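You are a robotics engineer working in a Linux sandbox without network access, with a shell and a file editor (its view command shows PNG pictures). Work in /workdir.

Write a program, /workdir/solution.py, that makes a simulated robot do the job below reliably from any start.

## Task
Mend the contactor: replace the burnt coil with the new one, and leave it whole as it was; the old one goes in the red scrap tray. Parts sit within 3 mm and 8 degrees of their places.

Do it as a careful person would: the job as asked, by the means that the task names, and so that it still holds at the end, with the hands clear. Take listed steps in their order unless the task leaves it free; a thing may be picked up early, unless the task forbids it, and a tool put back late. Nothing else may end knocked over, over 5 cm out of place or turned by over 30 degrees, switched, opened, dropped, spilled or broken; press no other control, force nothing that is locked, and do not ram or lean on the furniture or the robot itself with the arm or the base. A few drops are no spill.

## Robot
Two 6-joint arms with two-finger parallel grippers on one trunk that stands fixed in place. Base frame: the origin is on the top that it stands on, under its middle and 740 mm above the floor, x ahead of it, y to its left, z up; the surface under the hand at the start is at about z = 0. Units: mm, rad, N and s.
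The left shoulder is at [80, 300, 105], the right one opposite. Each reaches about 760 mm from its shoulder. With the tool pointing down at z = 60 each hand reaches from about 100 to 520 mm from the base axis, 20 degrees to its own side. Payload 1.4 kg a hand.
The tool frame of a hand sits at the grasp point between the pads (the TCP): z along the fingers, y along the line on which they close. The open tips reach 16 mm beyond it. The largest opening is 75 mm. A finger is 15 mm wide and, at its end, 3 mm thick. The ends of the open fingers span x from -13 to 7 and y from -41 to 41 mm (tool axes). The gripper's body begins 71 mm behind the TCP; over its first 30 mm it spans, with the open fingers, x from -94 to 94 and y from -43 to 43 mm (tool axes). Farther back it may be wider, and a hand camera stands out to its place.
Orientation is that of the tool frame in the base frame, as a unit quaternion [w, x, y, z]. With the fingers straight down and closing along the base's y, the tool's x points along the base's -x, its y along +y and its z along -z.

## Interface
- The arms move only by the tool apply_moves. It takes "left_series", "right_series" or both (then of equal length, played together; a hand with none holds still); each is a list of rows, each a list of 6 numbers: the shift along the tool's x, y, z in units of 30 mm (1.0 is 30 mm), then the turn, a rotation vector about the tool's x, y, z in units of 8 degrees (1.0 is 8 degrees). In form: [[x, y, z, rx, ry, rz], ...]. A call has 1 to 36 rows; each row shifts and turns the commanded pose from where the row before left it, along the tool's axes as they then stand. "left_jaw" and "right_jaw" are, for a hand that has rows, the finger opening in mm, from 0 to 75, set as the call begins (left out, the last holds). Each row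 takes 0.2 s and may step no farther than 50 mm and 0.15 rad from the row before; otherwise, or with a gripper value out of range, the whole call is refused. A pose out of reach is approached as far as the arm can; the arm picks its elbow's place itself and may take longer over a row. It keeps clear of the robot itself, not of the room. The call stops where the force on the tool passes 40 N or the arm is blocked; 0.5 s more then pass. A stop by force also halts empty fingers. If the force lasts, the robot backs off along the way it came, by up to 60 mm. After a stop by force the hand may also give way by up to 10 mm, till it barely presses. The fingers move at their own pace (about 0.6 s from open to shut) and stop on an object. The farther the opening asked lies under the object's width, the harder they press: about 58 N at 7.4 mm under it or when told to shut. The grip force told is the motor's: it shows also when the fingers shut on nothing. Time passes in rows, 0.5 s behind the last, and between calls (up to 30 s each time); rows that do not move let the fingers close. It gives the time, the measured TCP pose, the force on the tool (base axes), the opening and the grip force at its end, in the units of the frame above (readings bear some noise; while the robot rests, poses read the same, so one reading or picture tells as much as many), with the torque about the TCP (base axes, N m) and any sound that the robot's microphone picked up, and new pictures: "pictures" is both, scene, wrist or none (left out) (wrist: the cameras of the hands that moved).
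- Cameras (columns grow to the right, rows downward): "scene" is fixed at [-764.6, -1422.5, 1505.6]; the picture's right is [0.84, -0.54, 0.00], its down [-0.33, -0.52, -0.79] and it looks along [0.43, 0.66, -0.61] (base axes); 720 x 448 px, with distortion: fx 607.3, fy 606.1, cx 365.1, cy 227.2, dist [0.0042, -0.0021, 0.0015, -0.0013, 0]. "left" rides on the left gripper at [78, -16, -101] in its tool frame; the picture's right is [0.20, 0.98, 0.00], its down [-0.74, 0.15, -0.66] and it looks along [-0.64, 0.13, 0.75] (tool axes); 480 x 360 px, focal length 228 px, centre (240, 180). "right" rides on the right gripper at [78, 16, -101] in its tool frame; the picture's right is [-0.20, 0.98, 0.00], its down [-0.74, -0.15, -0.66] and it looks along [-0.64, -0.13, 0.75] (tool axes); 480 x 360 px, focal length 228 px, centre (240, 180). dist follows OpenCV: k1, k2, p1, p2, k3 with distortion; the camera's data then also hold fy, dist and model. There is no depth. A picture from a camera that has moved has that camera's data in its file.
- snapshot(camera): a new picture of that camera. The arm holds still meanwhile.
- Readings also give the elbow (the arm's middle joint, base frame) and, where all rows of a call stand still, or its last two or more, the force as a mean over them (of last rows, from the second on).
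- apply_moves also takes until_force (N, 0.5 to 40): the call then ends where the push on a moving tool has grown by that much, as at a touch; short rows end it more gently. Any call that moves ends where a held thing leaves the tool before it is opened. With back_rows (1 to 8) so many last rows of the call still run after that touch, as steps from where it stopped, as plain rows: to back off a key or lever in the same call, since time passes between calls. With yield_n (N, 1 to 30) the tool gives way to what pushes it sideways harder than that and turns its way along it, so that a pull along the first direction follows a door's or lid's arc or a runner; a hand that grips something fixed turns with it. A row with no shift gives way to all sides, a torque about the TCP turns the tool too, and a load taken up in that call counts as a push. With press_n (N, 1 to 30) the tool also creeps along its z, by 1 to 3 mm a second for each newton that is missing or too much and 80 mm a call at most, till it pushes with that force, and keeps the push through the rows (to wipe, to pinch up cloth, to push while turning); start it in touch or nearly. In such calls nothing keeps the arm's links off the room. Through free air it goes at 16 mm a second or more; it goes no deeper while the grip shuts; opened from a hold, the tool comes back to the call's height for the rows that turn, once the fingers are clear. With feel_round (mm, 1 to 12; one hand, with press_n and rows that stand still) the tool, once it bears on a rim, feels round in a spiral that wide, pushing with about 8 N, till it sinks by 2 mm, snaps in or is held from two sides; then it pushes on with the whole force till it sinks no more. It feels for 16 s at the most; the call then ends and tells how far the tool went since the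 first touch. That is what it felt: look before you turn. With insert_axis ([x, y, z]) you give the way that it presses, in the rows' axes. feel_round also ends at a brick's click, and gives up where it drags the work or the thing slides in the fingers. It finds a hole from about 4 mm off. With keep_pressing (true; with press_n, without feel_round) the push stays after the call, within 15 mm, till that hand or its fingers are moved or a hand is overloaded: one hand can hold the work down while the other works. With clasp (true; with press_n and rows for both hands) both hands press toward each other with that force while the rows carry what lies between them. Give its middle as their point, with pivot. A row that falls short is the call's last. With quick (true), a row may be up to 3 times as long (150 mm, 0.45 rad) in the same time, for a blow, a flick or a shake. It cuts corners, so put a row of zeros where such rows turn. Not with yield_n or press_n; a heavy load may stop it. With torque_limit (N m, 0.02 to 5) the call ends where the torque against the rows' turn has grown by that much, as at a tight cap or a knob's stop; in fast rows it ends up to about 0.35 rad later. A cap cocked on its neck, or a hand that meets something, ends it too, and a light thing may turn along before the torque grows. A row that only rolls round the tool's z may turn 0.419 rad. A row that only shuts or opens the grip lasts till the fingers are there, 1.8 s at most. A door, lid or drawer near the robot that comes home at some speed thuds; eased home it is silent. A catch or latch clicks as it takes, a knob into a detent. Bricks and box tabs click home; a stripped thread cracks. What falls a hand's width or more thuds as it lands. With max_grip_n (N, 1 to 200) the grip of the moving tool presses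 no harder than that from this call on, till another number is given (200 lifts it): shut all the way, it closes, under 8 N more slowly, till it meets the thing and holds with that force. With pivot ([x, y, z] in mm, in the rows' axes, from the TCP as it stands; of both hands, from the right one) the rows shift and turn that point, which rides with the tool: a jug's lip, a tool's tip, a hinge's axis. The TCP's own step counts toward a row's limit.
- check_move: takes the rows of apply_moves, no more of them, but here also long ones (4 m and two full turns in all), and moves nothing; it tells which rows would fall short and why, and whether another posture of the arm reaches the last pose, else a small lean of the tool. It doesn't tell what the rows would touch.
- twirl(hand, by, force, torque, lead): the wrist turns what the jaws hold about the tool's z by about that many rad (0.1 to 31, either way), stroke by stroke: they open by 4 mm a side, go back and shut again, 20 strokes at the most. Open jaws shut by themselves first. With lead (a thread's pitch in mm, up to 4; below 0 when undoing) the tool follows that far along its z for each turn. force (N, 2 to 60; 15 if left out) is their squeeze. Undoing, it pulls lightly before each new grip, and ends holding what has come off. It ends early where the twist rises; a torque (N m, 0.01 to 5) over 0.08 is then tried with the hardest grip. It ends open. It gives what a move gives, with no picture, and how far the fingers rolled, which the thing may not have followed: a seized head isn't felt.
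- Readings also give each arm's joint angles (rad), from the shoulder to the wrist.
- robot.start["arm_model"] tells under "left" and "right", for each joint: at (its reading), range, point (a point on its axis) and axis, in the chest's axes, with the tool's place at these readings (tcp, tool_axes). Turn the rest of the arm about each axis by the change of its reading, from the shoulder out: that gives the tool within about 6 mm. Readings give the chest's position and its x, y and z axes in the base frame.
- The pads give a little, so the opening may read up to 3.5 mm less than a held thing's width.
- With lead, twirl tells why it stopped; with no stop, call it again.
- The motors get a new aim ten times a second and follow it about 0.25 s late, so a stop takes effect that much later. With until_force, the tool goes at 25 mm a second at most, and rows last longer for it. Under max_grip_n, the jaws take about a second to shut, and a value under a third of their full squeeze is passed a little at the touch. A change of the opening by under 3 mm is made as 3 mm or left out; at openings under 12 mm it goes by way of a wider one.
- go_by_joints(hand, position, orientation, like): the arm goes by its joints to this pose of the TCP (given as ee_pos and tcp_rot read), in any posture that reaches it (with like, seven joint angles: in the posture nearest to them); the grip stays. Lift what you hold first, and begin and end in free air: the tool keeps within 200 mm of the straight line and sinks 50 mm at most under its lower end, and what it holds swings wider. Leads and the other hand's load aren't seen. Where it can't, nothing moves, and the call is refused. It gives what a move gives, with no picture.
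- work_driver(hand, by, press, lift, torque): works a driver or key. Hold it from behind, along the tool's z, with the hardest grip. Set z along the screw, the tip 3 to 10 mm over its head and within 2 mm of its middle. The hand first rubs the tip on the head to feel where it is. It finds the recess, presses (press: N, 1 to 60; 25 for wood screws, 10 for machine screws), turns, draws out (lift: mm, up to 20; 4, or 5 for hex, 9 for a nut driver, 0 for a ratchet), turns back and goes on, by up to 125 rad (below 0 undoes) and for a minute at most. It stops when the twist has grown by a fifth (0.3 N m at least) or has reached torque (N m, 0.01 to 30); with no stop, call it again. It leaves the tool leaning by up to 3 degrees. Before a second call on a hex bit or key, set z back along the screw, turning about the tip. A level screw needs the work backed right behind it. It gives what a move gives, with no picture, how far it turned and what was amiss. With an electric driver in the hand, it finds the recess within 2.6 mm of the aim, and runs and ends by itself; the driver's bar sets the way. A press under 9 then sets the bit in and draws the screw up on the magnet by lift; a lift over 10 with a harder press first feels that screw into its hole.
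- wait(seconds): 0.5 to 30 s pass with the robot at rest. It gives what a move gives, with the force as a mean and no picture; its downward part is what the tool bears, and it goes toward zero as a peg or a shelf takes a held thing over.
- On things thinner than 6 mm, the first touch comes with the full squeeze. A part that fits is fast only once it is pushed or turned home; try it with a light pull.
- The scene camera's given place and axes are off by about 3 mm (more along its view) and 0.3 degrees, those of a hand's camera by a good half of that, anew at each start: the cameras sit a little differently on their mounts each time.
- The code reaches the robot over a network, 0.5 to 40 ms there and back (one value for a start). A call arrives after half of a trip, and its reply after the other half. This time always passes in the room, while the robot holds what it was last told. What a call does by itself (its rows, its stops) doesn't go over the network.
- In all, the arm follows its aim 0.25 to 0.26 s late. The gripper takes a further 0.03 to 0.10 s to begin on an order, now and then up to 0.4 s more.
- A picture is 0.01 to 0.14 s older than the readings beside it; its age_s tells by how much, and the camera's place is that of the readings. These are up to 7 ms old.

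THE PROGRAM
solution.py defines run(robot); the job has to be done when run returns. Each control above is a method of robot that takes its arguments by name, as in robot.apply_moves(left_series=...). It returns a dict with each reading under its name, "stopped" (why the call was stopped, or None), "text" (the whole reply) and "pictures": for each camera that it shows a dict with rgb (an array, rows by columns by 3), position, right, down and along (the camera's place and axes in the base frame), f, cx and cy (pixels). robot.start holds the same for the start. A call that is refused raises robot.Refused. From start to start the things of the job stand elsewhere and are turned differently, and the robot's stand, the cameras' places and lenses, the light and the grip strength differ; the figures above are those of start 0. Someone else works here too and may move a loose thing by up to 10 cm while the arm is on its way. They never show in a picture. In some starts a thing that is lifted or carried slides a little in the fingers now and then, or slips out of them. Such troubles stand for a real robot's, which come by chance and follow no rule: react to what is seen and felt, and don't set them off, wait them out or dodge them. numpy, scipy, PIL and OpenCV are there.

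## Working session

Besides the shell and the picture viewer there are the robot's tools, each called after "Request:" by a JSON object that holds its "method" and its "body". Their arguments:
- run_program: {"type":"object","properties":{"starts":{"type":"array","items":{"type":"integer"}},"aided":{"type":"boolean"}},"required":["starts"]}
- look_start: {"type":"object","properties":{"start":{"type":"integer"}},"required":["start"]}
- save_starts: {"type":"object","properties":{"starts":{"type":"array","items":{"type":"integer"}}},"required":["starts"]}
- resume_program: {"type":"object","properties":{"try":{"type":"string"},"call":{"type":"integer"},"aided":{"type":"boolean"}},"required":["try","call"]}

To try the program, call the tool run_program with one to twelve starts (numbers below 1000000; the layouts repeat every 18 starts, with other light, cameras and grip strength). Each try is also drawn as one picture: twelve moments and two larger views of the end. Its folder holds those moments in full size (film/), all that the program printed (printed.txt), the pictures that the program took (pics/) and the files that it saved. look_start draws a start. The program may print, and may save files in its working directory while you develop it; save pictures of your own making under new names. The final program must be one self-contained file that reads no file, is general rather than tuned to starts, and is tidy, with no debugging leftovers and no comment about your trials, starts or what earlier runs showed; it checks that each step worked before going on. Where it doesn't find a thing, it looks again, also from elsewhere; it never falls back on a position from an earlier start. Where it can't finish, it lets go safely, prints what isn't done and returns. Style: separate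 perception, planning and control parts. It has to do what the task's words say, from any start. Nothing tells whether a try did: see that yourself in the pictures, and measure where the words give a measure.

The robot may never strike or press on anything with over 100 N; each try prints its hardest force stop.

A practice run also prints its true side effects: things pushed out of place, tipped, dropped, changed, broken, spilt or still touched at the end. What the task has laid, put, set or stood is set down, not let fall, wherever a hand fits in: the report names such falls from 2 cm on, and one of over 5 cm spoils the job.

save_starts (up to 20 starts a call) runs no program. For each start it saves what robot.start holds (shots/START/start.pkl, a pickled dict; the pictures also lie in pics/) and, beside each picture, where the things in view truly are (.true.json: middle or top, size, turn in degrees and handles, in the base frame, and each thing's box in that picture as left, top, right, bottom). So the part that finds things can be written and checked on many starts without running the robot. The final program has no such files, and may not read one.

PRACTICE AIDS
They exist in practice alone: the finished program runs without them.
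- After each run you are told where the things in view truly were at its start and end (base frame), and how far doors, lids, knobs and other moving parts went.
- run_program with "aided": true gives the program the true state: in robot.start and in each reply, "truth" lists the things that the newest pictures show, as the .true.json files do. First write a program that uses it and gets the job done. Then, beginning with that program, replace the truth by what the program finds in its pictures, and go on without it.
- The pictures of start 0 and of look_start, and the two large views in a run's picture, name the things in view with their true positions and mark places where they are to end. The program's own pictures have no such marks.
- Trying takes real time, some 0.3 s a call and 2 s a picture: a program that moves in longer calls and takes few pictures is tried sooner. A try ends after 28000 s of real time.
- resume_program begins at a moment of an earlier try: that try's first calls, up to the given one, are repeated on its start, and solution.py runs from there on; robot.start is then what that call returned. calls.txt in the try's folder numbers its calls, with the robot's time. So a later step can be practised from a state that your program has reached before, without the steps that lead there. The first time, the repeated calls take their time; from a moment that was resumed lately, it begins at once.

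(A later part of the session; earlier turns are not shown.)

```bash
cd /workdir; cat src/2_perception.py
```

```text
# =============================================================================
# Perception
# =============================================================================

def tone(rgb):
    """Colours as brightness and two hues, on a log scale where lighting only adds."""
    level = np.log(np.asarray(rgb, np.float32) + 15)
    red, green, blue = np.moveaxis(level, -1, 0)
    return np.stack([level.mean(-1), red - green, blue - green], -1)


TONES = tone([colour for colour, _, _ in MATERIALS.values()])
TONE_SPREADS = np.array([(light, hue, hue) for _, light, hue in MATERIALS.values()], np.float32)

# pose: where the model fits; quality: share of its edges that the picture shows;
# information: inverse covariance of a twist about the model's centre; support: edge points used.
Match = namedtuple('Match', 'pose quality information support')


def reported_camera(picture):
    return pose_from_axes([picture[k] for k in ('right', 'down', 'along')], picture['position'])


def scatter(turn, shift, axes=np.eye(3)):
    """The covariance of a twist with these spreads about and along some axes."""
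    frame = np.kron(np.eye(2), axes)
    spread = np.r_[np.broadcast_to(turn, 3), np.broadcast_to(shift, 3)]
    return frame @ np.diag(spread ** 2.) @ frame.T


def about(centre):
    """The matrix that restates a twist about the origin as one about a centre."""
    return np.block([[np.eye(3), np.zeros((3, 3))], [np.cross(centre, np.eye(3)), np.eye(3)]])


class View:
    """A picture, the pose of its camera, and the robot's parts that may block it."""

    def __init__(self, picture, camera, blockers, doubt=np.zeros((6, 6))):
        self.camera, self.blockers = camera, blockers
        self.doubt = doubt      # covariance of the camera's pose, as a twist about the origin
        self.focal = np.array([picture['f'], picture.get('fy', picture['f'])])
        self.middle = np.array([picture['cx'], picture['cy']]) - .5
        self.size = np.array(picture['rgb'].shape[1::-1])
        image = np.asarray(picture['rgb'], np.float32)
        if picture.get('dist') is not None:
            lens = np.r_[np.c_[np.diag(self.focal), self.middle], [[0, 0, 1]]]
            image = cv2.undistort(image, lens, np.array(picture['dist'], float))
        self.image = cv2.GaussianBlur(image, (0, 0), .6)

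    def doubt_at(self, point):
        """How far off a thing at a point may seem, for the camera's pose not being known."""
        return about(point) @ self.doubt @ about(point).T

    def project(self, points):
        """Pixels and depths of points."""
        local = (points - self.camera[:3, 3]) @ self.camera[:3, :3]
        pixels = local[..., :2] / np.maximum(local[..., 2:], 1) * self.focal + self.middle
        return pixels, local[..., 2]

    def rays(self, pixels):
        plane = (pixels - self.middle) / self.focal
        return np.c_[plane, np.ones(len(plane))] @ self.camera[:3, :3].T

    def inside(self, pixels):
        return ((pixels > 2) & (pixels < self.size - 3)).all(-1)

    def colours(self, pixels):
        where = pixels.astype(np.float32)
        return cv2.remap(self.image, where[..., 0], where[..., 1], cv2.INTER_CUBIC,
                         borderMode=cv2.BORDER_REPLICATE).clip(0)

    def entries(self, rays, body):
        """For each solid of a body and each ray: at how many ray lengths it enters, or inf."""
        eye = apply(inv(body.pose), self.camera[:3, 3]).astype(np.float32)
        planes = body.shape.planes.transpose(1, 0, 2)
        height = np.float32(body.slack) - planes[..., :3] @ eye - planes[..., 3]
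        slope = planes[..., :3] @ (rays @ body.pose[:3, :3]).astype(np.float32).T
        reach = height[..., None] / np.where(np.abs(slope) < 1e-9, np.float32(1e-9), slope)
        enter = np.where(slope < 0, reach, 0).max(0)
        leave = np.where(slope >= 0, reach, np.inf).min(0)
        return np.where(enter < leave, enter, np.inf)

    def cast(self, rays, bodies):
        """Depth and material of what rays meet of some bodies: inf and the bench if nothing."""
        depths = np.vstack([np.full(len(rays), np.inf)]
                           + [self.entries(rays, body._replace(slack=0)) for body in bodies])
        materials = np.concatenate([[BENCH]] + [body.shape.materials for body in bodies])
        return depths.min(0), materials[depths.argmin(0)]

    def sees(self, points, others):
        """Which points lie in the picture with nothing in front of them."""
        pixels, depth = self.project(points)
        seen = (depth > 20) & self.inside(pixels)
        for body in [*others, *self.blockers]:
            seen[seen] = (self.entries(points[seen] - self.camera[:3, 3], body) >= 1).all(0)
        return seen

    def blocked(self, others):
        """A mask of the pixels that the robot or some other bodies cover."""
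        pixels = np.mgrid[2:self.size[0]:4, 2:self.size[1]:4].T
        rays = self.rays(pixels.reshape(-1, 2))
        covered = np.zeros(len(rays), bool)
        for body in [*others, *self.blockers]:
            covered |= np.isfinite(self.entries(rays, body)).any(0)
        mask = covered.reshape(pixels.shape[:2]).astype(np.uint8)
        return cv2.resize(mask, tuple(self.size), interpolation=cv2.INTER_NEAREST) > 0

    def lighting(self):
        """The picture's brightness and colour cast, told by how the bench looks in it."""
        pixels = np.mgrid[2:self.size[0]:4, 2:self.size[1]:4].T.reshape(-1, 2)
        rays = self.rays(pixels)
        ground = self.camera[:3, 3] + rays * self.camera[2, 3] / np.maximum(-rays[:, 2:], 1e-3)
        near = (np.abs(ground[:, :2] - (250, 0)) < (300, 500)).all(1)
        tones = tone(self.image[pixels[near, 1], pixels[near, 0]]) - TONES[BENCH]
        cast = np.zeros(3)
        for spread in ((.5, .08, .1), (.4, .05, .07), (.3, .04, .05)):
            weight = np.exp(-.5 * (((tones - cast) / spread) ** 2).sum(1))
            cast = weight @ tones / (weight.sum() + 10)
        return cast.astype(np.float32)

    @cached_property
    def odds(self):
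        """Per material and pixel, the log odds that the pixel shows that material."""
        tones = tone(self.image) - self.lighting()
        density = np.array([np.exp(-.5 * (((tones - mean) / spread) ** 2).sum(-1)) / spread.prod()
                            for mean, spread in zip(TONES, TONE_SPREADS)])
        return np.log(.9 * density / (.5 * density[BENCH] + 3) + .1).clip(max=2.5)


def edge_points(view, shape, frame, others):
    """Points on a model's visible edges, with normals, weights and the materials beside them."""
    ends = apply(frame, shape.edges)
    span = np.linalg.norm(np.diff(view.project(ends)[0], axis=1)[:, 0], axis=1)
    counts = np.clip(np.round((span - 1.5) / 2.5), 0, 150).astype(int)
    edge = np.repeat(np.arange(len(ends)), counts)
    rank = np.arange(len(edge)) - np.repeat(np.cumsum(counts) - counts, counts)
    along = ends[edge, 1] - ends[edge, 0]
    points = ends[edge, 0] + along * ((rank + .8) / (counts[edge] + .6))[:, None]
    seen = view.sees(points, [Body(shape, frame, -.25), *others])
    points, along, edge = points[seen], along[seen], edge[seen]
    pixels = view.project(points)[0]
    tangents = view.project(points + .01 * along)[0] - pixels
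    normals = tangents[:, ::-1] * (-1, 1) / np.linalg.norm(tangents, axis=1, keepdims=True)

    # Edges that run side by side in the picture blur together, so they count for less.
    weights = np.ones(len(points))
    i, j = cKDTree(pixels).query_pairs(2.8, output_type='ndarray').T
    gap = np.abs(((pixels[i] - pixels[j]) * normals[i]).sum(1))
    parallel = np.abs((normals[i] * normals[j]).sum(1)) > .9
    crowded = (edge[i] != edge[j]) & parallel & (gap > .4) & (gap < 2.2)
    weights[i[crowded]] = weights[j[crowded]] = .25

    beside = np.r_[pixels - 1.3 * normals, pixels + 1.3 * normals]
    sides = view.cast(view.rays(beside), [Body(shape, frame), *others, *view.blockers])[1]
    return points, normals, weights, sides.reshape(2, -1)


def edge_evidence(view, pixels, normals, sides, reach):
    """Offsets along the normals at which the picture has an edge, and how well each one fits."""
    steps = np.arange(-reach - 2, reach + 2.01, .5)
    across = pixels[:, None] + steps[:, None] * normals[:, None]
    tangents = (normals[:, ::-1] * (1, -1))[:, None]
    profile = sum(view.colours(across + k * tangents) for k in (-1.2, 0, 1.2)) / 3
    slope = np.linalg.norm(profile[:, 4:-2] - profile[:, 2:-4], axis=2)
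    before, peak, after = slope[:, :-2], slope[:, 1:-1], slope[:, 2:]
    bend = np.minimum(before - 2 * peak + after, -1e-6)
    offsets = steps[4:-4] + np.clip(.25 * (before - after) / bend, -.3, .3)
    strength = ((peak >= after) & (peak > before)) * peak ** 2 / (peak ** 2 + 64)

    tones = tone(profile)
    jump = tones[:, 7:-1] - tones[:, 1:-7]
    expected = (TONES[sides[1]] - TONES[sides[0]])[:, None]
    spread = np.hypot(*TONE_SPREADS[sides])[:, None] * (1, .8, .8) + .15 * np.abs(expected)
    jump, expected = jump / spread, expected / spread
    scale = np.clip((jump * expected).sum(2) / ((expected ** 2).sum(2) + 1e-6), .6, 1.2)
    likeness = np.exp(-.5 * ((jump - scale[..., None] * expected) ** 2).sum(2))
    unknown_ground = np.where((sides == BENCH).any(0), .2, .05)[:, None]
    return offsets, strength * np.minimum(1, unknown_ground + 1.5 * likeness)


def fit(view, shape, guess, doubt, others=(), reaches=(4, 2.5, 1.5), twist=np.zeros(6)):
    """Pull a model from a guess, known with some doubt, onto the picture's edges."""
    centre, prior = apply(guess, shape.centre), inv(doubt)
    for reach in reaches:
        frame = twisted(guess, twist, centre)
        points, normals, weights, sides = edge_points(view, shape, frame, others)
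        if len(points) < 10:
            return Match(guess, 0., np.zeros((6, 6)), 0.)
        model, pixels = apply(inv(frame), points), view.project(points)[0]
        offsets, evidence = edge_evidence(view, pixels, normals, sides, reach)
        for blur in reach * np.array([.5, .45, .4, .3, .25, .25]):
            points = apply(twisted(guess, twist, centre), model)
            moved, depth = view.project(points)
            misses = offsets - ((moved - pixels) * normals).sum(1, keepdims=True)
            votes = evidence * np.exp(-.5 * (misses / blur) ** 2)
            best = np.arange(len(points)), votes.argmax(1)
            trust = weights * votes[best] * evidence[best] / (votes.sum(1) + .15)
            trust /= (2.5 * blur) ** 2
            slope = np.c_[normals * view.focal, -(normals * (moved - view.middle)).sum(1)]
            slope = slope / depth[:, None] @ view.camera[:3, :3].T
            jacobian = np.c_[np.cross(points - centre - twist[3:], slope), slope]
            information = jacobian.T @ (jacobian * trust[:, None])
            step = np.linalg.solve(information + prior,
                                   jacobian.T @ (trust * misses[best]) - prior @ twist)
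            twist = np.r_[rotvec(rot(step[:3]) @ rot(twist[:3])), twist[3:] + step[3:]]
    shown = (evidence * np.exp(-.5 * (misses / .7) ** 2)).max(1)
    return Match(twisted(guess, twist, centre), weights @ shown / weights.sum(),
                 information, weights.sum())


def track(view, shape, guess, doubt, others=(), tries=8):
    """Fit a model from its guessed pose and from some poses round it, and keep the best."""
    twists = np.random.default_rng(0).multivariate_normal(np.zeros(6), doubt, tries)
    matches = [fit(view, shape, guess, doubt, others, twist=twist)
               for twist in [np.zeros(6), *twists]]
    centre = apply(guess, shape.centre)

    def merit(match):
        twist = twist_between(guess, match.pose, centre)
        return match.quality - .004 * twist @ np.linalg.solve(doubt, twist)

    return max(matches, key=merit)


class ColourMatcher:
    """Rates places of a model by the colours that one view has there."""

    def __init__(self, view, shape, others):
        self.view, self.shape = view, shape
        self.odds = np.pad(view.odds * ~view.blocked(others), ((0, 0), (1, 1), (1, 1)))
        side = int(np.clip((shape.high - shape.low).max() / 15, 14, 28))
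        self.cells = np.argwhere(np.ones((side, side)))

    def rate(self, frame, shifts):
        """Mean log odds of the model at a pose, moved by each of some small shifts."""
        eye = self.view.camera[:3, 3]
        sight = apply(frame, self.shape.centre) - eye
        across = np.linalg.svd(sight[None])[2][1:]
        corners = apply(frame, self.shape.corners) - eye
        outline = corners @ across.T / np.maximum(corners @ sight / (sight @ sight), .3)[:, None]
        spots = (self.cells / self.cells.max() * 1.2 - .1) * np.ptp(outline, axis=0)
        rays = sight + (outline.min(0) + spots) @ across
        depth, materials = self.view.cast(rays, [Body(self.shape, frame)])
        hit = np.isfinite(depth)
        if not hit.any():
            return np.zeros(len(shifts))
        gap, nearest = cKDTree(self.cells[hit]).query(self.cells)
        points, rim = eye + rays * depth[hit][nearest, None], ~hit & (gap < 1.5)
        main = np.full(rim.sum(), np.bincount(materials[hit]).argmax())
        spill = self._odds_at(points[rim], main, shifts).clip(0).sum(0) / max(rim.sum(), 1)
        return self._odds_at(points[hit], materials[hit], shifts).mean(0) - spill / 2

    def _odds_at(self, points, materials, shifts):
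        pixels, depth = self.view.project(points + shifts[:, None])
        column, row = np.clip(pixels + 1.5, 0, self.view.size + 1).astype(int).T
        return self.odds[materials[:, None], row, column] * (depth.T > 1)


def grid(step, reach):
    """Level shifts on a square grid, up to so many steps each way."""
    line = np.arange(-reach, reach + 1) * step
    return np.array([(x, y, 0) for x in line for y in line])


def search(views, shape, middle, radius, stances, others=(), count=6):
    """The places within a radius where a model's colours fit best, as (score, pose).

    The stances are the poses about the origin in which the thing may stand or lie."""
    matchers = [ColourMatcher(view, shape, others) for view in views]
    middle, size = np.array([*middle[:2], 0]), (shape.high - shape.low).max()
    step = min(size / 10, 18)
    distance = min(np.linalg.norm(view.camera[:3, 3] - middle) for view in views)
    reach = int(np.ceil(min(max(distance / 8, size / 6, 35), radius) / step))
    tile, shifts, found = (2 * reach + 1) * step, grid(step, reach), []
    for centre in middle + grid(tile, int(radius / tile + .5)):
        near = shifts[np.linalg.norm(centre + shifts - middle, axis=1) <= radius]
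        facing = [matcher for matcher in matchers if matcher.view.sees(
            centre + grid((tile + size) / 6, 3) + (0, 0, 20), ()).any()]
        for stance in stances if len(near) and facing else ():
            score = sum(matcher.rate(upright(*centre) @ stance, near) for matcher in facing)
            found.append((score.max(), upright(*centre + near[score.argmax()]) @ stance))

    places, shifts = [], grid(step / 3, 3)
    for _, frame in sorted(found, key=lambda item: -item[0])[:count]:
        trials = [twisted(frame, np.array([0, 0, turn, 0, 0, 0]), apply(frame, shape.centre))
                  for turn in np.radians([-8, -4, 0, 4, 8])]
        score = sum(np.array([matcher.rate(trial, shifts) for trial in trials])
                    for matcher in matchers)
        turn, shift = np.unravel_index(score.argmax(), score.shape)
        places.append((score.max(), upright(*shifts[shift]) @ trials[turn]))
    return places


Sighting = namedtuple('Sighting', 'score match view')


def locate(views, shape, middle, radius, stances, others=()):
    """Find a thing on the bench by its colours, then by its edges. None if it does not show."""
    sightings = []
    for score, frame in search(views, shape, middle, radius, stances, others):
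        for view in views if score > .05 else ():
            doubt = scatter((.006, .006, .12), (12, 12, 1.5)) + view.doubt_at(frame[:3, 3])
            match = fit(view, shape, frame, doubt, others, (6, 4, 2.5, 1.5))
            sightings.append(Sighting(score, match, view))
    return max(sightings, default=None, key=lambda s: s.score + 5 * s.match.quality
               * s.match.support / (s.match.support + 100))


def turns(degrees, base=np.eye(4)):
    """Stances made by turning one stance about the vertical."""
    return [upright(yaw=yaw) @ base for yaw in np.radians(degrees)]


class Calibration:
    """A Kalman filter for the contactor's place and the errors of the joints and cameras.

    The contactor is fixed to the bench, so each picture of it tells where that camera is."""

    CONTACTOR = slice(0, 3)
    CAMERA = {'scene': slice(3, 9), 'left': slice(9, 15), 'right': slice(15, 21)}
    ARM = {'left': slice(21, 27), 'right': slice(27, 33)}

    def __init__(self):
        mount, arm = [.004] * 3 + [1.5] * 3, [.022, .012, .016, .025, .03, .045]
        spreads = [.2, 30, 30] + [.006] * 3 + [4] * 3 + 2 * mount + 2 * arm
        self.state, self.covariance = np.zeros(33), np.diag(np.square(spreads))

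    @property
    def contactor(self):
        yaw, x, y = self.state[self.CONTACTOR]
        return upright(x, y, 0, yaw)

    def put_contactor(self, frame):
        self.state[self.CONTACTOR] = heading(frame), *frame[:2, 3]

    def joint_errors(self, side):
        return self.state[self.ARM[side]]

    def loosen(self, side, travel):
        """Play and sag change the joints' errors, the more the farther they have turned."""
        index = np.r_[self.ARM[side]]
        self.covariance[index, index] += (.001 + .003 * np.minimum(travel / .1, 1)) ** 2

    def camera(self, name, nominal, arm=None):
        """A camera's true pose, and the twist about the origin that each unknown gives it."""
        effect, frame = np.zeros((6, 33)), nominal
        if arm is not None:
            tool, points, axes = arm
            effect[:, self.ARM[name]] = np.c_[axes, np.cross(points, axes)].T
            frame = tool @ nominal
        effect[:, self.CAMERA[name]] = about(-frame[:3, 3]) @ np.kron(np.eye(2), frame[:3, :3])
        return frame @ twisted(np.eye(4), self.state[self.CAMERA[name]], np.zeros(3)), effect

    def seeming(self, effect, centre):
        """The twist about a centre by which each unknown seems to move the contactor."""
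        jacobian = -about(centre) @ effect
        jacobian[2:5, self.CONTACTOR] += np.eye(3)
        return jacobian

    def update(self, jacobian, twist, information):
        """Take in that the contactor was seen off its place. Tells whether that is believable."""
        noise = inv(information + inv(scatter(1, 300))) * 2 + scatter(.0008, .12)
        expected = jacobian @ self.covariance @ jacobian.T + noise
        if twist @ np.linalg.solve(expected, twist) > 80:
            return False
        gain = self.covariance @ jacobian.T @ inv(expected)
        self.state += gain @ twist
        self.covariance -= gain @ expected @ gain.T
        return True


class World:
    """What is where, as far as the pictures have shown."""

    def __init__(self):
        self.calibration = Calibration()
        self.contactor_found = False
        self.seated = ('burnt coil', 'armature', 'contact carrier', 'cover')
        self.loose = {}

    def seat(self, name):
        return raised(self.calibration.contactor, PARTS[name].seat)

    def pose(self, name):
        return self.seat(name) if name in self.seated else self.loose[name]

    def lift_out(self, name):
        self.seated = tuple(part for part in self.seated if part != name)
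        self.loose.pop(name, None)

    def contactor(self, but=None):
        seated = tuple(part for part in self.seated if part != but)
        return Body(contactor_shape(seated), self.calibration.contactor, .8)

    def bodies(self, *but):
        """All known things, but for the named ones."""
        bodies = [Body(SHAPES[name], frame, 8 if name == 'leaflet' else 2)
                  for name, frame in self.loose.items() if name not in but]
        if self.contactor_found and 'contactor' not in but:
            bodies.append(self.contactor(*set(but) & set(self.seated)))
        return bodies


class Eyes:
    """Takes pictures and keeps the world up to date with them."""

    def __init__(self, robot, world, hands):
        self.robot, self.world, self.hands = robot, world, hands
        self.calibration = world.calibration

    def view(self, name, picture=None):
        """A camera's view, its pose corrected by the contactor wherever that shows."""
        if picture is None:
            picture = self.robot.snapshot(camera=name)['pictures'][name]
        view, effect = self._view(name, picture)
        if self.world.contactor_found and self._calibrate(view, effect):
            view, _ = self._view(name, picture)
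            view.anchored = True
        return view

    def _view(self, name, picture):
        own = self.hands.get(name)
        if own is None:
            camera, effect = self.calibration.camera(name, reported_camera(picture))
        else:
            camera, effect = self.calibration.camera(name, own.mount, own.arm.chain(own.joints))
        blockers = [Body(MAST)]
        for hand in self.hands.values():
            blockers += hand.bodies(2)[1:] if hand is own else hand.bodies(4)
        view = View(picture, camera, blockers, effect @ self.calibration.covariance @ effect.T)
        view.anchored = False
        return view, effect

    def _calibrate(self, view, effect):
        shape, frame, _ = self.world.contactor()
        centre, others = apply(frame, shape.centre), self.world.bodies('contactor')
        jacobian = self.calibration.seeming(effect, centre)
        doubt = jacobian @ self.calibration.covariance @ jacobian.T + scatter(.003, .7)
        blur = np.sqrt(np.trace(doubt[3:, 3:])) * view.focal[0] / max(view.project(centre)[1], 90)
        if blur < 5:
            match = track(view, shape, frame, 2 * doubt, others, 2)
        else:
            match = track(view, shape, frame, 2 * doubt, others, 8)
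            stances = turns((-6, 0, 6), upright(yaw=heading(frame)))
            for _, place in search([view], shape, centre, 60, stances, others, 3):
                twist = twist_between(frame, place, centre)
                rival = fit(view, shape, frame, 2 * doubt, others, (8, 6, 4, 2.5, 1.5), twist)
                match = max(match, rival, key=lambda m: m.quality)
        return (match.quality > .42 and match.support > 70 and self.calibration.update(
            jacobian, twist_between(frame, match.pose, centre), match.information))

    def find_contactor(self, views):
        sighting = locate(views, self.world.contactor().shape, (270, 0), 380,
                          turns(range(-90, 91, 15)), self.world.bodies())
        if sighting and sighting.score > .4 and sighting.match.quality > .45:
            self.calibration.put_contactor(sighting.match.pose)
            self.world.contactor_found = True
        return self.world.contactor_found

    def find_leaflet(self, views):
        sighting = locate(views, SHAPES['leaflet'], (480, 0), 330, turns(range(-63, 64, 9)))
        if sighting and sighting.score > .5 and sighting.match.quality > .4:
            self.world.loose['leaflet'] = sighting.match.pose
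        return 'leaflet' in self.world.loose

    def find(self, name, views, middle, radius, stances=None, on=()):
        """Look for a loose thing round a point, and note its place. Tells whether it shows."""
        known = self.world.loose.get(name)
        stances = stances or turns(range(0, 180, 15))
        sighting = locate(views, SHAPES[name], middle, radius, stances,
                          self.world.bodies(name, *on))
        if not (sighting and sighting.score > .45 and sighting.match.quality > .28):
            return False
        frame = sighting.match.pose
        if known is not None and abs(wrap(heading(frame) - heading(known))) > np.pi / 2:
            frame = frame @ upright(yaw=np.pi)
        self.world.loose[name] = frame
        return True

    def find_again(self, name, view, on=()):
        """Look for a loose thing where it was, then as far round as it may have been moved."""
        known = self.world.loose[name]
        stances = turns((-12, 0, 12), pose(known[:3, :3], (0, 0, known[2, 3] if on else 0)))
        return (self.find(name, [view], known[:3, 3], 25, stances, on)
                or self.find(name, [view], known[:3, 3], 160, on=on))

    def measure_seated(self, name, view):
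        """Where a part sits in the contactor."""
        others = self.world.bodies(name)
        return track(view, SHAPES[name], self.world.seat(name), scatter(.02, 1.5), others)

    def measure_held(self, hand, view):
        """Update where the held part is in the fingers. Tells how well it shows."""
        tool = hand.pose
        doubt = scatter((.012, .05, .012), (2.5, 1.5, 2.5), tool[:3, :3])
        view.blockers = [body for body in view.blockers if body.shape is not SHAPES[hand.load]]
        match = track(view, SHAPES[hand.load], tool @ hand.load_pose, doubt, self.world.bodies())
        if match.quality > .25:
            hand.load_pose = inv(tool) @ match.pose
        return match.quality
```

```bash
cd /workdir; cat src/3_planning.py src/4_control.py
```

```text
# =============================================================================
# Planning
# =============================================================================

# grip: the tool's pose in the part's frame; target: where the part is to go; final: whether
# that is its destination, or a stop on the bench from which another grip takes it on.
Plan = namedtuple('Plan', 'cost hand grip width target final')


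def gaps(points, bodies):
    """For each point, a lower bound on its distance from the nearest of some bodies."""
    points = np.asarray(points, np.float32)
    least = np.full(points.shape[:-1], np.inf, np.float32)
    for body in bodies:
        local = apply(inv(body.pose).astype(np.float32), points.reshape(-1, 3)).T
        for planes in body.shape.bulk:
            gap = (planes[:, :3] @ local + planes[:, 3:]).max(0) - body.slack
            least = np.minimum(least, gap.reshape(least.shape))
    return least


def hand_outline(opening, load=None, load_pose=None):
    """Balls (x, y, z, radius in the tool frame) that outline a hand and what it holds."""
    gripper = gripper_shape(opening)
    points = [np.unique(gripper.corners, axis=0), lattice((-90, -46, -64), (8, 46, -64), 33)]
    if load is not None:
        points.append(apply(load_pose, lattice(SHAPES[load].low, SHAPES[load].high, 35)))
    balls = [(80, 0, -105, 30), (40, 0, -112, 20), (-44, 0, -120, 42), (-44, 0, -170, 45)]
    return np.r_[np.pad(np.vstack(points), ((0, 0), (0, 1))), balls]


def clearance(arm, joints, outline, bodies, floor=0):
    """How far the hand and the forearm stay from some bodies and from the floor level."""
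    tool, points, _ = arm.chain(joints)
    share = np.linspace(0, 1, 5)[:, None]
    forearm = points[..., 2:3, :] * (1 - share) + points[..., 3:4, :] * share
    centres = np.concatenate([apply(tool, outline[:, :3]), forearm], -2)
    room = np.minimum(gaps(centres, bodies), centres[..., 2] - floor)
    return (room - np.r_[outline[:, 3], [45] * 5]).min(-1)


def between(knots, count):
    """Evenly spaced postures on the straight pieces between knots (the second last axis)."""
    share = np.arange(1, count + 1)[:, None] / count
    pieces = knots[..., :-1, None, :] * (1 - share) + knots[..., 1:, None, :] * share
    return np.concatenate([knots[..., :1, :], pieces.reshape(knots.shape[:-2] + (-1, 6))], -2)


def route(arm, start, goal, outline, bodies, floor=0):
    """A path of postures from start to goal that keeps clear of some bodies."""
    def rate(vias):
        ends = np.ones((len(vias), 1, 1))
        paths = between(np.concatenate([ends * start, vias, ends * goal], 1), 12)
        clear = clearance(arm, paths, outline, bodies, floor)
        steps = (np.linalg.norm(np.diff(arm.tool(paths)[..., :3, 3], axis=1), axis=2)
                 + 60 * np.linalg.norm(np.diff(paths, axis=1), axis=2))
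        tight = np.maximum(0, 32 - np.minimum(clear[:, 1:], clear[:, :-1]))
        return (steps * (1 + (tight / 9) ** 2)).sum(1), paths, clear

    ends = arm.tool(np.array([start, goal]))
    level = ends[:, 2, 3].max() - ends[:, 2, 3]
    seeds = [between(np.array([start, goal]), 3)[1:3]]
    for extra in (0, 20, 50):
        vias, room = arm.solve(np.array([raised(*pair) for pair in zip(ends, level + extra)]))
        seeds += [vias] * bool(room.min() > .02)
    vias, random = np.array(seeds), np.random.default_rng(0)
    for spread in (.3, .25, .2, .15, .1, .07, .05, .03):
        costs, paths, clear = rate(vias)
        best = costs.argmin()
        if clear[best].min() >= min(24, clear[best, 0] - 1, clear[best, -1] - 1):
            break
        shaken = vias[best] + spread * random.normal(size=(60, 2, 6)) * (1, 1, 1, 1, .5, 1)
        vias = np.r_[vias[best][None], shaken.clip(*(arm.limits + (.06, -.06)).T)]
    if clear[best].min() < min(6, clear[best, 0] - 4, clear[best, -1] - 4):
        raise Trouble('there is no clear way for the arm')
    return paths[best]


def open_height(name):
    """How far over its grip open fingers are well clear of a part."""
    return SHAPES[name].high[2] - PARTS[name].grip + 16 + 26


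def jaw_gap(width):
    """The opening with which the fingers go round something of that width."""
    return int(min(75, width + 22))


class Planner:
    """Chooses hands, grips and places."""

    CARRY = 30
    OVER_TRAY = 62

    def __init__(self, world, hands):
        self.world, self.hands = world, hands

    def obstacles(self, hand, *but, resting=False):
        """What a hand has to keep clear of; the other arm is where it is, or at rest."""
        bodies = self.world.bodies(*but) + [Body(MAST, slack=6)]
        for other in self.hands.values():
            if other is not hand:
                bodies += other.bodies(35, self.rest(other) if resting else None)
        return bodies

    @staticmethod
    def rest(hand):
        """The posture in which an arm is out of the way."""
        position = hand.arm.foot + (150, 105 * HANDS[hand.side], 185)
        return hand.arm.solve(pointing_down(position, 0, .35))[0]

    @staticmethod
    def lookout(hand, inward):
        """The posture from which a hand's camera looks over the bench, turned inward."""
        side = HANDS[hand.side]
        position = hand.arm.foot + (170 * np.cos(inward / 4), -side * 170 * np.sin(inward / 4), 185)
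        return hand.arm.solve(pointing_down(position, -side * inward, .3))[0]

    def route(self, hand, goal, floor=0):
        outline = hand_outline(round(hand.opening), hand.load, hand.load_pose)
        return route(hand.arm, hand.joints, goal, outline, self.obstacles(hand), floor)

    def heights(self, name, place):
        """How high over its grip the hand comes and goes: with open fingers, and with the part."""
        laden = {'contactor': PARTS[name].gates[0], 'scrap tray': self.OVER_TRAY}
        laden = laden.get(place, self.CARRY)
        return max(laden, open_height(name)), laden

    def grips(self, name):
        """The ways to hold a part, as (cost, grip, width)."""
        part = PARTS[name]
        ways = [(0, part.width), (np.pi, part.width)]
        if 'coil' in name:
            ways += [(yaw, 2 * part.shape.high[0]) for yaw in (-np.pi / 2, np.pi / 2)]
        return [(abs(tilt - 15) / 12, pointing_down((0, 0, part.grip), yaw, np.radians(tilt)), width)
                for yaw, width in ways for tilt in range(0, 41, 5)]

    def strain(self, hand, name, grip, width, frames, place):
        """How awkward it is to hold a part at some poses and over them; inf where impossible."""
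        tools = np.array([raised(frames @ grip, z) for z in (0, self.heights(name, place)[0] + 6)])
        joints, room = hand.arm.solve(tools)
        cost, usable = np.full(len(frames), np.inf), room.min(0) > .03
        if usable.any():
            joints, room = joints[:, usable], room[:, usable].min(0)
            clear = clearance(hand.arm, joints, hand_outline(jaw_gap(width)),
                              self.obstacles(hand, name, place, resting=True), -40).min(0)
            reach = np.linalg.norm(frames[usable, :3, 3] - hand.arm.foot, axis=1)
            cost[usable] = np.where(clear > 2, (
                10 * np.maximum(0, .25 - room) + np.maximum(0, 30 - clear) ** 2 / 120
                + np.abs(joints[0, :, 5]) / 2 + np.abs(reach - 290) / 100
                + np.maximum(0, 210 - reach) / 20), np.inf)
        return cost

    def options(self, name, frames, place):
        """The hands and grips that can serve one of some poses, as plans, best first."""
        plans = []
        for hand, (cost, grip, width) in product(self.hands.values(), self.grips(name)):
            if place != 'contactor' or width == PARTS[name].width:
                costs = cost + self.strain(hand, name, grip, width, frames, place)
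                plans.append(Plan(costs.min(), hand, grip, width, frames[costs.argmin()], True))
        return sorted((plan for plan in plans if plan.cost < np.inf), key=lambda plan: plan.cost)

    def targets(self, name, place):
        """The poses in which a part may end in the contactor or in the tray."""
        if place == 'contactor':
            frames = turns((0, 180) if 'coil' in name else (0,))
            return self.world.seat(name) @ np.array(frames)
        return raised(self.world.pose(place), TRAY_FLOOR) @ np.array(turns(range(0, 360, 30)))

    def spots(self, name):
        """Free poses for a part on the bench round the contactor, and what each costs."""
        middle = self.world.calibration.contactor[:3, 3]
        places = middle + grid(30, 11)
        distance = np.linalg.norm(places - middle, axis=1)
        bodies = self.world.bodies(name) + [Body(MAST, slack=40)]
        free = gaps(places + (0, 0, 8), bodies) - np.hypot(*SHAPES[name].high[:2])
        cost = distance / 100 + np.maximum(0, 45 - free) / 15
        for hand in self.hands.values():
            free = np.minimum(free, np.linalg.norm(places - hand.arm.foot, axis=1) - 150)
        for other in set(self.world.loose) & set(PARTS) - {name}:
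            apart = np.linalg.norm(places - self.world.loose[other][:3, 3], axis=1)
            cost += np.maximum(0, (170 if other == 'new coil' else 120) - apart) / 10
        keep = (free > 15) & (distance < 330) & (places[:, 0] > 60)
        stances = turns(range(0, 360, 30))
        frames = [upright(*place) @ stance for place in places[keep] for stance in stances]
        return np.array(frames).reshape(-1, 4, 4), np.repeat(cost[keep], len(stances))

    def transfers(self, name, place):
        """Plans for taking a part to the 'bench', 'scrap tray' or 'contactor', best first."""
        source = 'contactor' if name in self.world.seated else 'bench'
        pickups = self.options(name, self.world.pose(name)[None], source)
        plans, onward = [], []
        if place != 'bench':
            frames = self.targets(name, place)
            for pickup in pickups:
                if place != 'contactor' or pickup.width == PARTS[name].width:
                    costs = self.strain(pickup.hand, name, pickup.grip, pickup.width, frames, place)
                    plans.append(pickup._replace(cost=pickup.cost + costs.min(),
                                                 target=frames[costs.argmin()]))
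            onward = self.options(name, frames, place)[:1]
        if place == 'bench' or onward and min([plan.cost for plan in plans], default=99) > 13:
            frames, costs = self.spots(name)
            for plan in onward:
                costs = costs + plan.cost + 5 + self.strain(
                    plan.hand, name, plan.grip, plan.width, frames, 'bench')
            for hand in self.hands.values():
                for pickup in [plan for plan in pickups if plan.hand is hand][:2]:
                    total = costs + self.strain(hand, name, pickup.grip, pickup.width, frames, 'bench')
                    plans.append(pickup._replace(cost=pickup.cost + total.min(), final=not onward,
                                                 target=frames[total.argmin()]))
        return sorted((plan for plan in plans if plan.cost < np.inf), key=lambda plan: plan.cost)


# =============================================================================
# Control
# =============================================================================

class Slipped(Trouble):
    """The held part has left the fingers."""


class Hand:
    """One arm and its gripper. Postures and poses are true ones, not the motors' readings."""

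    # How far a joint's command has to lead it before it moves backward or forward.
    FRICTION = np.radians([[-.25, -.42, -.75, -.25, -.38, -.33], [.25, .6, .35, .45, .42, .38]])

    def __init__(self, robot, side, calibration):
        self.robot, self.side, self.calibration = robot, side, calibration
        self.arm = Kinematics(robot.start, side)
        self._read(robot.start)
        self.mount = inv(self.arm.tool(self.reading)) @ reported_camera(robot.start['pictures'][side])
        self.command, self.friction = self.reading.copy(), self.FRICTION.copy()
        self.load, self.load_pose, self.load_width = None, None, 0

    def _read(self, reply):
        self.reading = np.array(reply[f'{self.side}_joint angles'])[JOINTS]
        self.opening = reply[f'{self.side}_grip_width']
        self.squeeze = reply[f'{self.side}_finger_force']
        self.heard = reply.get('heard') or ''

    @property
    def joints(self):
        return self.reading + self.calibration.joint_errors(self.side)

    @property
    def pose(self):
        return self.arm.tool(self.joints)

    @property
    def held_pose(self):
        return self.pose @ self.load_pose

    def bodies(self, slack, joints=None):
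        """The arm, the gripper and what it holds, as they are or in another posture."""
        joints = self.joints if joints is None else joints
        tool = self.arm.tool(joints)
        bodies = [Body(self.arm.links(joints), slack=slack),
                  Body(gripper_shape(round(self.opening)), tool, slack)]
        if self.load is not None:
            bodies.append(Body(SHAPES[self.load], tool @ self.load_pose, slack + 1))
        return bodies

    def _rows(self, commands):
        tools = self.arm.tool(np.array([self.command, *commands]))
        steps = inv(tools[:-1]) @ tools[1:]
        return np.c_[steps[:, :3, 3] / 30, rotvec(steps[:, :3, :3]) / np.radians(8)].tolist()

    def _paced(self, commands, pace):
        """Commands respaced into rows of at most pace mm, which start and end gently."""
        commands = np.array([self.command, *commands])
        rows = np.array(self._rows(commands[1:]))
        effort = np.maximum(np.linalg.norm(rows[:, :3], axis=1) * 30 / pace,
                            np.linalg.norm(rows[:, 3:], axis=1) * 1.3)
        marks = np.r_[0, np.cumsum(effort + 1e-9)]
        count = int(marks[-1]) + 3
        speeds = np.minimum(1, np.minimum(np.arange(count), np.arange(count)[::-1]) / 3 + 1 / 3)
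        at = np.cumsum(speeds) / speeds.sum() * marks[-1]
        return np.transpose([np.interp(at, marks, joint) for joint in commands.T])

    def _send(self, commands, **options):
        """Play commands, row by row. Tells whether they ran to their end."""
        commands = np.array([*commands, commands[-1]])
        for first in range(0, len(commands), 36):
            batch, before = commands[first:first + 36], self.reading
            try:
                reply = self.robot.apply_moves(**{f'{self.side}_series': self._rows(batch)}, **options)
            except self.robot.Refused as refusal:
                raise Trouble(f'a move was refused: {refusal}') from refusal
            self._read(reply)
            self.calibration.loosen(self.side, np.abs(self.reading - before))
            short = 'out of reach' in reply['text']
            if not (reply['stopped'] or short):
                self.command = batch[-1]
            elif 'on the row' in str(reply['stopped']):
                way = between(np.array([self.command, *batch]), 8)
                apart = self.arm.tool(way)[:, :3, 3] - self.arm.tool(self.reading)[:3, 3]
                self.command = way[np.linalg.norm(apart, axis=1).argmin()]
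            else:
                self.command = self.reading.copy()
            if self.load is not None and self.opening < self.load_width - 6:
                raise Slipped(f'the {self.load} slipped out of the fingers')
            if short:
                raise Trouble(f'the {self.side} arm cannot go where it should')
            if reply['stopped']:
                return False
        return True

    def _led(self, path):
        """The commands that make the joints follow a path in spite of their friction."""
        path = path - self.calibration.joint_errors(self.side)
        lead, last, commands = self.command - self.reading, self.reading, []
        for posture in path:
            lead = np.clip(lead + 5 * (posture - last), np.minimum(self.friction[0], lead),
                           np.maximum(self.friction[1], lead))
            commands.append(posture + lead)
            last = posture
        return commands

    def follow(self, path, pace=28, **options):
        """Follow a path through free air. Tells whether nothing stopped the hand."""
        before = self.reading
        if not self._send(self._paced(self._led(path), pace), **options):
            return False
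        lead, turned = self.command - self.reading, self.reading - before
        forward = lead > self.friction.mean(0)
        sliding = np.where(forward, turned, -turned) > .004
        self.friction[forward[sliding].astype(int), sliding] = lead[sliding]
        drift = self.friction.mean(0) - self.FRICTION.mean(0)
        half = np.clip(np.diff(self.friction, axis=0)[0] / np.diff(self.FRICTION, axis=0)[0], .6, 1.6)
        self.friction = self.FRICTION.mean(0) + (self.FRICTION - self.FRICTION.mean(0)) * half
        self.command = self.command - drift
        return True

    def line(self, target):
        """The postures on the straight way to a tool pose."""
        start = self.pose
        twist = twist_between(start, target, start[:3, 3])
        count = int(np.linalg.norm(twist[3:]) / 4 + np.linalg.norm(twist[:3]) / .04) + 1
        path, room = self.arm.solve(np.array(
            [twisted(start, twist * i / count, start[:3, 3]) for i in range(1, count + 1)]))
        if room.min() < 0:
            raise Trouble(f'the {self.side} arm does not reach there')
        return path

    def go(self, target, tolerance=1.5, pace=14):
        """Go straight to a tool pose, and correct till the readings agree."""
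        for _ in range(4):
            if not self.follow(self.line(target), pace):
                raise Trouble(f'the {self.side} hand met something')
            if self.miss(target) < tolerance:
                break

    def miss(self, target):
        twist = twist_between(self.pose, target, self.pose[:3, 3])
        return np.linalg.norm(twist * (60, 60, 60, 1, 1, .6))

    def feel_down(self, target):
        """Go down to a tool pose, ready to stop at a touch. Tells whether the way was free."""
        for force in (6, 9):
            height = self.pose[2, 3]
            if self.follow(self.line(target), 5, until_force=force):
                return True
            if self.pose[2, 3] > height - 2 and force > 6:
                break
        return self.pose[2, 3] < target[2, 3] + 2.5

    def shift(self, offset, pace=5, **options):
        """Move the command by an offset, whether or not the hand follows."""
        command, room = self.arm.solve(upright(*offset) @ self.arm.tool(self.command))
        if room < 0:
            raise Trouble(f'the {self.side} arm does not reach there')
        return self._send(self._paced([command], pace), **options)

    def bear_down(self, lag=5, most=25):
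        """Sink till the hand stays behind its command: what it holds then rests on something."""
        height = self.pose[2, 3]
        for sunk in range(4, most + lag + 4, 4):
            self.shift((0, 0, -4))
            if sunk - (height - self.pose[2, 3]) >= lag:
                return True
        return False

    def relax(self):
        """Stop pushing, and stay there."""
        command = self.reading + np.clip(self.command - self.reading, *self.friction)
        self._send(self._paced([command], 6))

    def set_jaw(self, opening):
        self._send([self.command] * 3, **{f'{self.side}_jaw': float(opening)})

    def grasp(self, name, frame, width):
        """Close on a part at a pose, which that centres and squares between the pads."""
        self.set_jaw(width - 10)
        if abs(self.opening - width + 1) > 3.5 or self.squeeze < 8:
            raise Trouble(f'the fingers did not close on the {name}')
        held = inv(self.pose) @ frame
        across = held[:3, np.abs(held[1, :3]).argmax()]
        square = np.r_[np.cross(across * np.sign(across[1]), (0, 1, 0)), 0, -held[1, 3], 0]
        self.load, self.load_width = name, self.opening
        self.load_pose = twisted(held, square, np.array([0, held[1, 3], 0]))

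    def release(self):
        """Open the fingers. Gives the pose in which the part was left."""
        self.relax()
        frame, self.load = self.held_pose, None
        self.set_jaw(jaw_gap(self.load_width))
        return frame

    def can_follow(self, path):
        """Whether the robot finds nothing in the way of its arm along a path."""
        commands = path[np.linspace(0, len(path) - 1, min(len(path), 30)).astype(int)]
        rows = self._rows(commands - self.calibration.joint_errors(self.side))
        return 'would fall short' not in self.robot.check_move(**{f'{self.side}_series': rows})['text']
```

```bash
cd /workdir; cat src/5_job.py; cat dev/show.py dev/tru.py; cat solution.py | head -50
```

```text
# =============================================================================
# The job
# =============================================================================

STEPS = (('cover', 'bench'), ('contact carrier', 'bench'), ('armature', 'bench'),
         ('burnt coil', 'scrap tray'), ('new coil', 'contactor'), ('armature', 'contactor'),
         ('contact carrier', 'contactor'), ('cover', 'contactor'))


class Job:
    """Takes the contactor apart and puts it together again, checking each step."""

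    def __init__(self, robot):
        self.robot, self.world = robot, World()
        self.hands = {side: Hand(robot, side, self.world.calibration) for side in HANDS}
        self.eyes = Eyes(robot, self.world, self.hands)
        self.planner = Planner(self.world, self.hands)

    # ---- getting about

    def travel(self, hand, goal, floor=0):
        if np.abs(goal - hand.joints).max() > .04:
            if not hand.follow(self.planner.route(hand, goal, floor)):
                raise Trouble(f'the {hand.side} hand met something')

    def travel_to(self, hand, tool):
        goal, room = hand.arm.solve(tool)
        if room < 0:
            raise Trouble(f'the {hand.side} arm does not reach there')
        self.travel(hand, goal)

    def park(self, but=None):
        for hand in self.hands.values():
            if hand is not but:
                self.travel(hand, self.planner.rest(hand))

    # ---- finding things

    def survey(self):
        """Find the leaflet, the contactor, the tray and the new coil."""
        eyes, pictures = self.eyes, self.robot.start['pictures']
        eyes.find_leaflet([eyes.view(name, picture) for name, picture in pictures.items()])
        for inward in (.9, .3, 1.5):
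            for hand in self.hands.values():
                self.travel(hand, self.planner.lookout(hand, inward), floor=110)
            pictures = {name: self.robot.snapshot(camera=name)['pictures'][name] for name in pictures}
            views = [eyes.view(name, picture) for name, picture in pictures.items()]
            if 'leaflet' not in self.world.loose:
                eyes.find_leaflet(views)
            if eyes.find_contactor(views):
                break
        else:
            raise Trouble('the contactor is nowhere to be seen')
        views = [eyes.view(name, picture) for name, picture in pictures.items()]
        eyes.find_leaflet(views)
        for name in ('scrap tray', 'new coil'):
            if not eyes.find(name, views, self.world.calibration.contactor[:3, 3], 420):
                self.hunt(name)

    def hunt(self, name):
        """Look all over the bench for a thing, from one place after another."""
        middle = self.world.calibration.contactor[:3, 3]
        for inward, hand in product((.9, 1.6, .1, -.6), self.hands.values()):
            self.park(but=hand)
            self.travel(hand, self.planner.lookout(hand, inward))
            views = [self.eyes.view(hand.side), self.eyes.view('scene')]
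            if self.eyes.find(name, views, middle, 450):
                return
        raise Trouble(f'the {name} is nowhere to be seen')

    def look_at(self, hand, name):
        """See where a thing is now. Tells by how much that is off where it was taken to be."""
        before, view = self.world.pose(name), self.eyes.view(hand.side)
        if name in self.world.seated:
            if not view.anchored:
                raise Trouble('the contactor does not show where it should')
        elif not self.eyes.find_again(name, view):
            self.hunt(name)
            return np.inf
        twist = twist_between(before, self.world.pose(name), before[:3, 3])
        return np.linalg.norm(twist * (60, 60, 60, 1, 1, 1))

    # ---- taking a part

    def approach(self, name, place):
        """Bring the best hand, open, over a part, wherever that is by then. Gives the plan."""
        source = 'contactor' if name in self.world.seated else 'bench'
        height = self.planner.heights(name, source)[0]
        for _ in range(6):
            for plan in self.planner.transfers(name, place)[:8]:
                hand, tool = plan.hand, self.world.pose(name) @ plan.grip
                self.park(but=hand)
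                goals = hand.arm.solve(np.array([raised(tool, z) for z in (height, height / 2, 0)]))[0]
                if hand.can_follow(np.r_[self.planner.route(hand, goals[0]), goals]):
                    break
            else:
                raise Trouble(f'no hand can take the {name} to the {place}')
            if abs(hand.opening - jaw_gap(plan.width)) > 3:
                hand.set_jaw(jaw_gap(plan.width))
            self.travel(hand, goals[0])
            if self.look_at(hand, name) < 20:
                return plan
        raise Trouble(f'the {name} does not stay in one place')

    def take(self, name, place):
        """Pick a part up, ready for its way to a place. Gives the plan."""
        source = 'contactor' if name in self.world.seated else 'bench'
        plan = self.approach(name, place)
        hand, (clear, carry) = plan.hand, self.planner.heights(name, source)
        over = open_height(name) - 14
        hand.go(raised(self.world.pose(name) @ plan.grip, over))
        if self.look_at(hand, name) > 8:
            raise Trouble(f'the {name} has moved')
        tool = self.world.pose(name) @ plan.grip
        if hand.miss(raised(tool, over)) > 3:
            hand.go(raised(tool, over))
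        if not hand.feel_down(tool):
            raise Trouble(f'the fingers met something on their way round the {name}')
        if self.look_at(hand, name) > 8:
            raise Trouble(f'the {name} has moved')
        tool = self.world.pose(name) @ plan.grip
        if hand.miss(tool) > 1.2:
            hand.go(tool, 1.2)
        hand.grasp(name, self.world.pose(name), plan.width)
        self.world.lift_out(name)
        if name == 'cover' and source == 'contactor':
            self.unsnap(hand)
        self.draw_up(hand, tool, carry, source == 'contactor')
        return plan

    def unsnap(self, hand):
        """Pull the cover up, harder and harder, till its catches let go."""
        height = hand.pose[2, 3]
        for _ in range(16):
            hand.shift((0, 0, 4))
            if 'pop' in hand.heard or hand.pose[2, 3] > height + 8:
                hand.relax()
                return
        raise Trouble('the cover does not come off')

    def draw_up(self, hand, tool, height, gently):
        """Rise straight from a tool pose."""
        start = hand.pose[2, 3] - tool[2, 3]
        for z in np.linspace(start, height, int(max(0, height - start) / 25) + 2 if gently else 2)[1:]:
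            hand.go(raised(tool, z), 3, 8 if gently else 14)

    # ---- putting a part down

    def put_down(self, hand, target, place):
        """Set the held part down on the bench or in the tray, and see that it stands there."""
        name = hand.load
        clear, carry = self.planner.heights(name, place)
        self.travel_to(hand, raised(target, carry) @ inv(hand.load_pose))
        view = self.eyes.view(hand.side)
        self.eyes.measure_held(hand, view)
        if place == 'scrap tray':
            before = self.world.pose(place)
            if not self.eyes.find_again(place, self.eyes.view(hand.side)):
                self.hunt(place)
            target = self.world.pose(place) @ inv(before) @ target
            self.travel_to(hand, raised(target, carry) @ inv(hand.load_pose))
        tool = target @ inv(hand.load_pose)
        hand.go(raised(tool, carry), 4)
        hand.feel_down(raised(tool, 3))
        if not hand.bear_down() or hand.held_pose[2, 3] > target[2, 3] + 9:
            raise Trouble(f'the {name} did not come to rest on the {place}')
        self.world.loose[name] = hand.release()
        hand.go(raised(hand.pose, clear), 6)
        on = (place,) if place == 'scrap tray' else ()
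        if not self.eyes.find_again(name, self.eyes.view(hand.side), on):
            raise Trouble(f'the {name} does not show where it was set down')

    def line_up(self, hand, turn, height):
        """Bring the held part over its seat, by what the camera shows of both."""
        for _ in range(6):
            view = self.eyes.view(hand.side)
            if not view.anchored or self.eyes.measure_held(hand, view) < .25:
                raise Trouble(f'the {hand.load} and its seat do not both show')
            goal = raised(self.world.seat(hand.load) @ turn, height)
            error = twist_between(hand.held_pose, goal, hand.held_pose[:3, 3])
            if np.linalg.norm(error * (35, 35, 45, 1, 1, .1)) < .9:
                return
            if abs(error[5]) < 3:
                goal = raised(goal, -error[5])
            hand.go(goal @ inv(hand.load_pose), .7)

    def fit_in(self, hand, target):
        """Seat the held part in the contactor, and see that it sits there."""
        name = hand.load
        turn, gates = inv(self.world.seat(name)) @ target, PARTS[name].gates
        turn = upright(yaw=np.pi * (turn[0, 0] < 0))

        def tool(height):
            return raised(self.world.seat(name) @ turn, height) @ inv(hand.load_pose)

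        self.travel_to(hand, tool(gates[0]))
        for gate, below in zip(gates, (*gates[1:], 2)):
            self.line_up(hand, turn, gate)
            if not hand.feel_down(tool(below)):
                break
        hand.bear_down()
        self.eyes.measure_held(hand, self.eyes.view(hand.side))
        if name == 'cover':
            self.snap(hand)
        hand.release()
        self.world.seated += (name,)
        hand.go(raised(hand.pose, open_height(name)), 5)
        self.eyes.measure_seated(name, self.eyes.view(hand.side))

    def snap(self, hand):
        for _ in range(12):
            hand.shift((0, 0, -4))
            if 'click' in hand.heard:
                break

    def bring(self, name, place):
        while True:
            plan = self.take(name, place)
            if place == 'contactor' and plan.final:
                self.fit_in(plan.hand, plan.target)
            else:
                self.put_down(plan.hand, plan.target, place if plan.final else 'bench')
            if plan.final:
                return

    def work(self):
        self.survey()
        for name, place in STEPS:
            self.bring(name, place)
            print(f'done: {name} to the {place}')
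        self.park()


def run(robot):
    Job(robot).work()
import cv2,numpy as np
import core as c
def draw(view,items,k=2,g=.85):
    im=cv2.resize(view.image[:,:,::-1].clip(0,255),None,fx=k,fy=k,interpolation=cv2.INTER_CUBIC).clip(0,255); im=(255*(im/255.)**g).astype(np.uint8)
    for shape,T,others in items:
        P,nor,w,m=c.edge_points(view,shape,T,others)
        if not len(P): continue
        u=view.project(P)[0]; off,st=c.edge_evidence(view,u,nor,m,1.5); q=(st*np.exp(-.5*(off/.7)**2)).max(1)
        for p,a,b in zip(u,q,w): cv2.circle(im,tuple(((p+.5)*k*8-4).astype(int)),8,(255,255,0) if b<1 else (0,255,0) if a>.4 else (255,0,255),-1,cv2.LINE_AA,3)
    return im
def sheet(ims,cols,out='/tmp/v.png'):
    ims=list(ims)
    while len(ims)%cols: ims.append(ims[0]*0)
    cv2.imwrite(out,np.vstack([np.hstack(ims[i:i+cols]) for i in range(0,len(ims),cols)]))
import json,glob,pickle,numpy as np
def truth(s):
    out={}
    for f in glob.glob(f'/workdir/shots/{s}/pics/*true.json'):
        d=json.load(open(f)); d=d if isinstance(d,list) else d.get('things',d)
        for t in d:
            if 'centre' in t: out[t['name']]=t
    return out
def start(s): return pickle.load(open(f'/workdir/shots/{s}/start.pkl','rb'))
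import sys; sys.path.insert(0,'/workdir/dev')
from lib import *
def run(robot):
    c=[t for t in robot.start['truth'] if t['name']=='contactor cover'][0]
    C=pose(rot([0,0,np.radians(c['yaw']+90)]),[*c['centre'][:2],0]); pickle.dump(C,open('C.pkl','wb'))
    A={h:Arm(robot,h,robot.start) for h in('left','right')}
    home={h:P(230,s*330,170,0,20) for h,s in(('left',1),('right',-1))}
    for h,a in A.items():
        T=a.cmd.copy(); T[0,3]-=50; T[2,3]+=10; a.go(T); a.go(home[h])
    for h,s in(('left',1),('right',-1)):
        a=A[h]; o=A['left' if h=='right' else 'right']; o.go(P(150,-s*480,170,-s*50,20)); n=0
        for p in [(-40,s*60,170,-s*20,20),(-50,0,175,0,20),(-20,0,150,0,15),(-50,0,145,0,15),(-90,0,140,0,20),(-100,0,100,0,25),(-100,0,70,0,25),(-100,0,100,0,25),(-90,0,140,0,20),(-50,0,145,0,15),(-50,15,145,0,15),(-50,0,145,0,15),(-50,-15,145,0,15),(-50,0,145,0,15),(-50,0,145,8,15),(-50,0,145,0,15),(-50,0,145,0,23),(-50,0,145,0,15),(-50,s*40,145,-s*40,15),(-20,s*80,145,-s*60,20),(-40,s*60,170,-s*20,20)]:
            T=C@P(*p); n+=1
            if a.k.ik(T)[1]>.03: a.go(T); a.shot(f'{h}_{n:02d}')
        a.go(home[h]); o.go(home[o.h])
```

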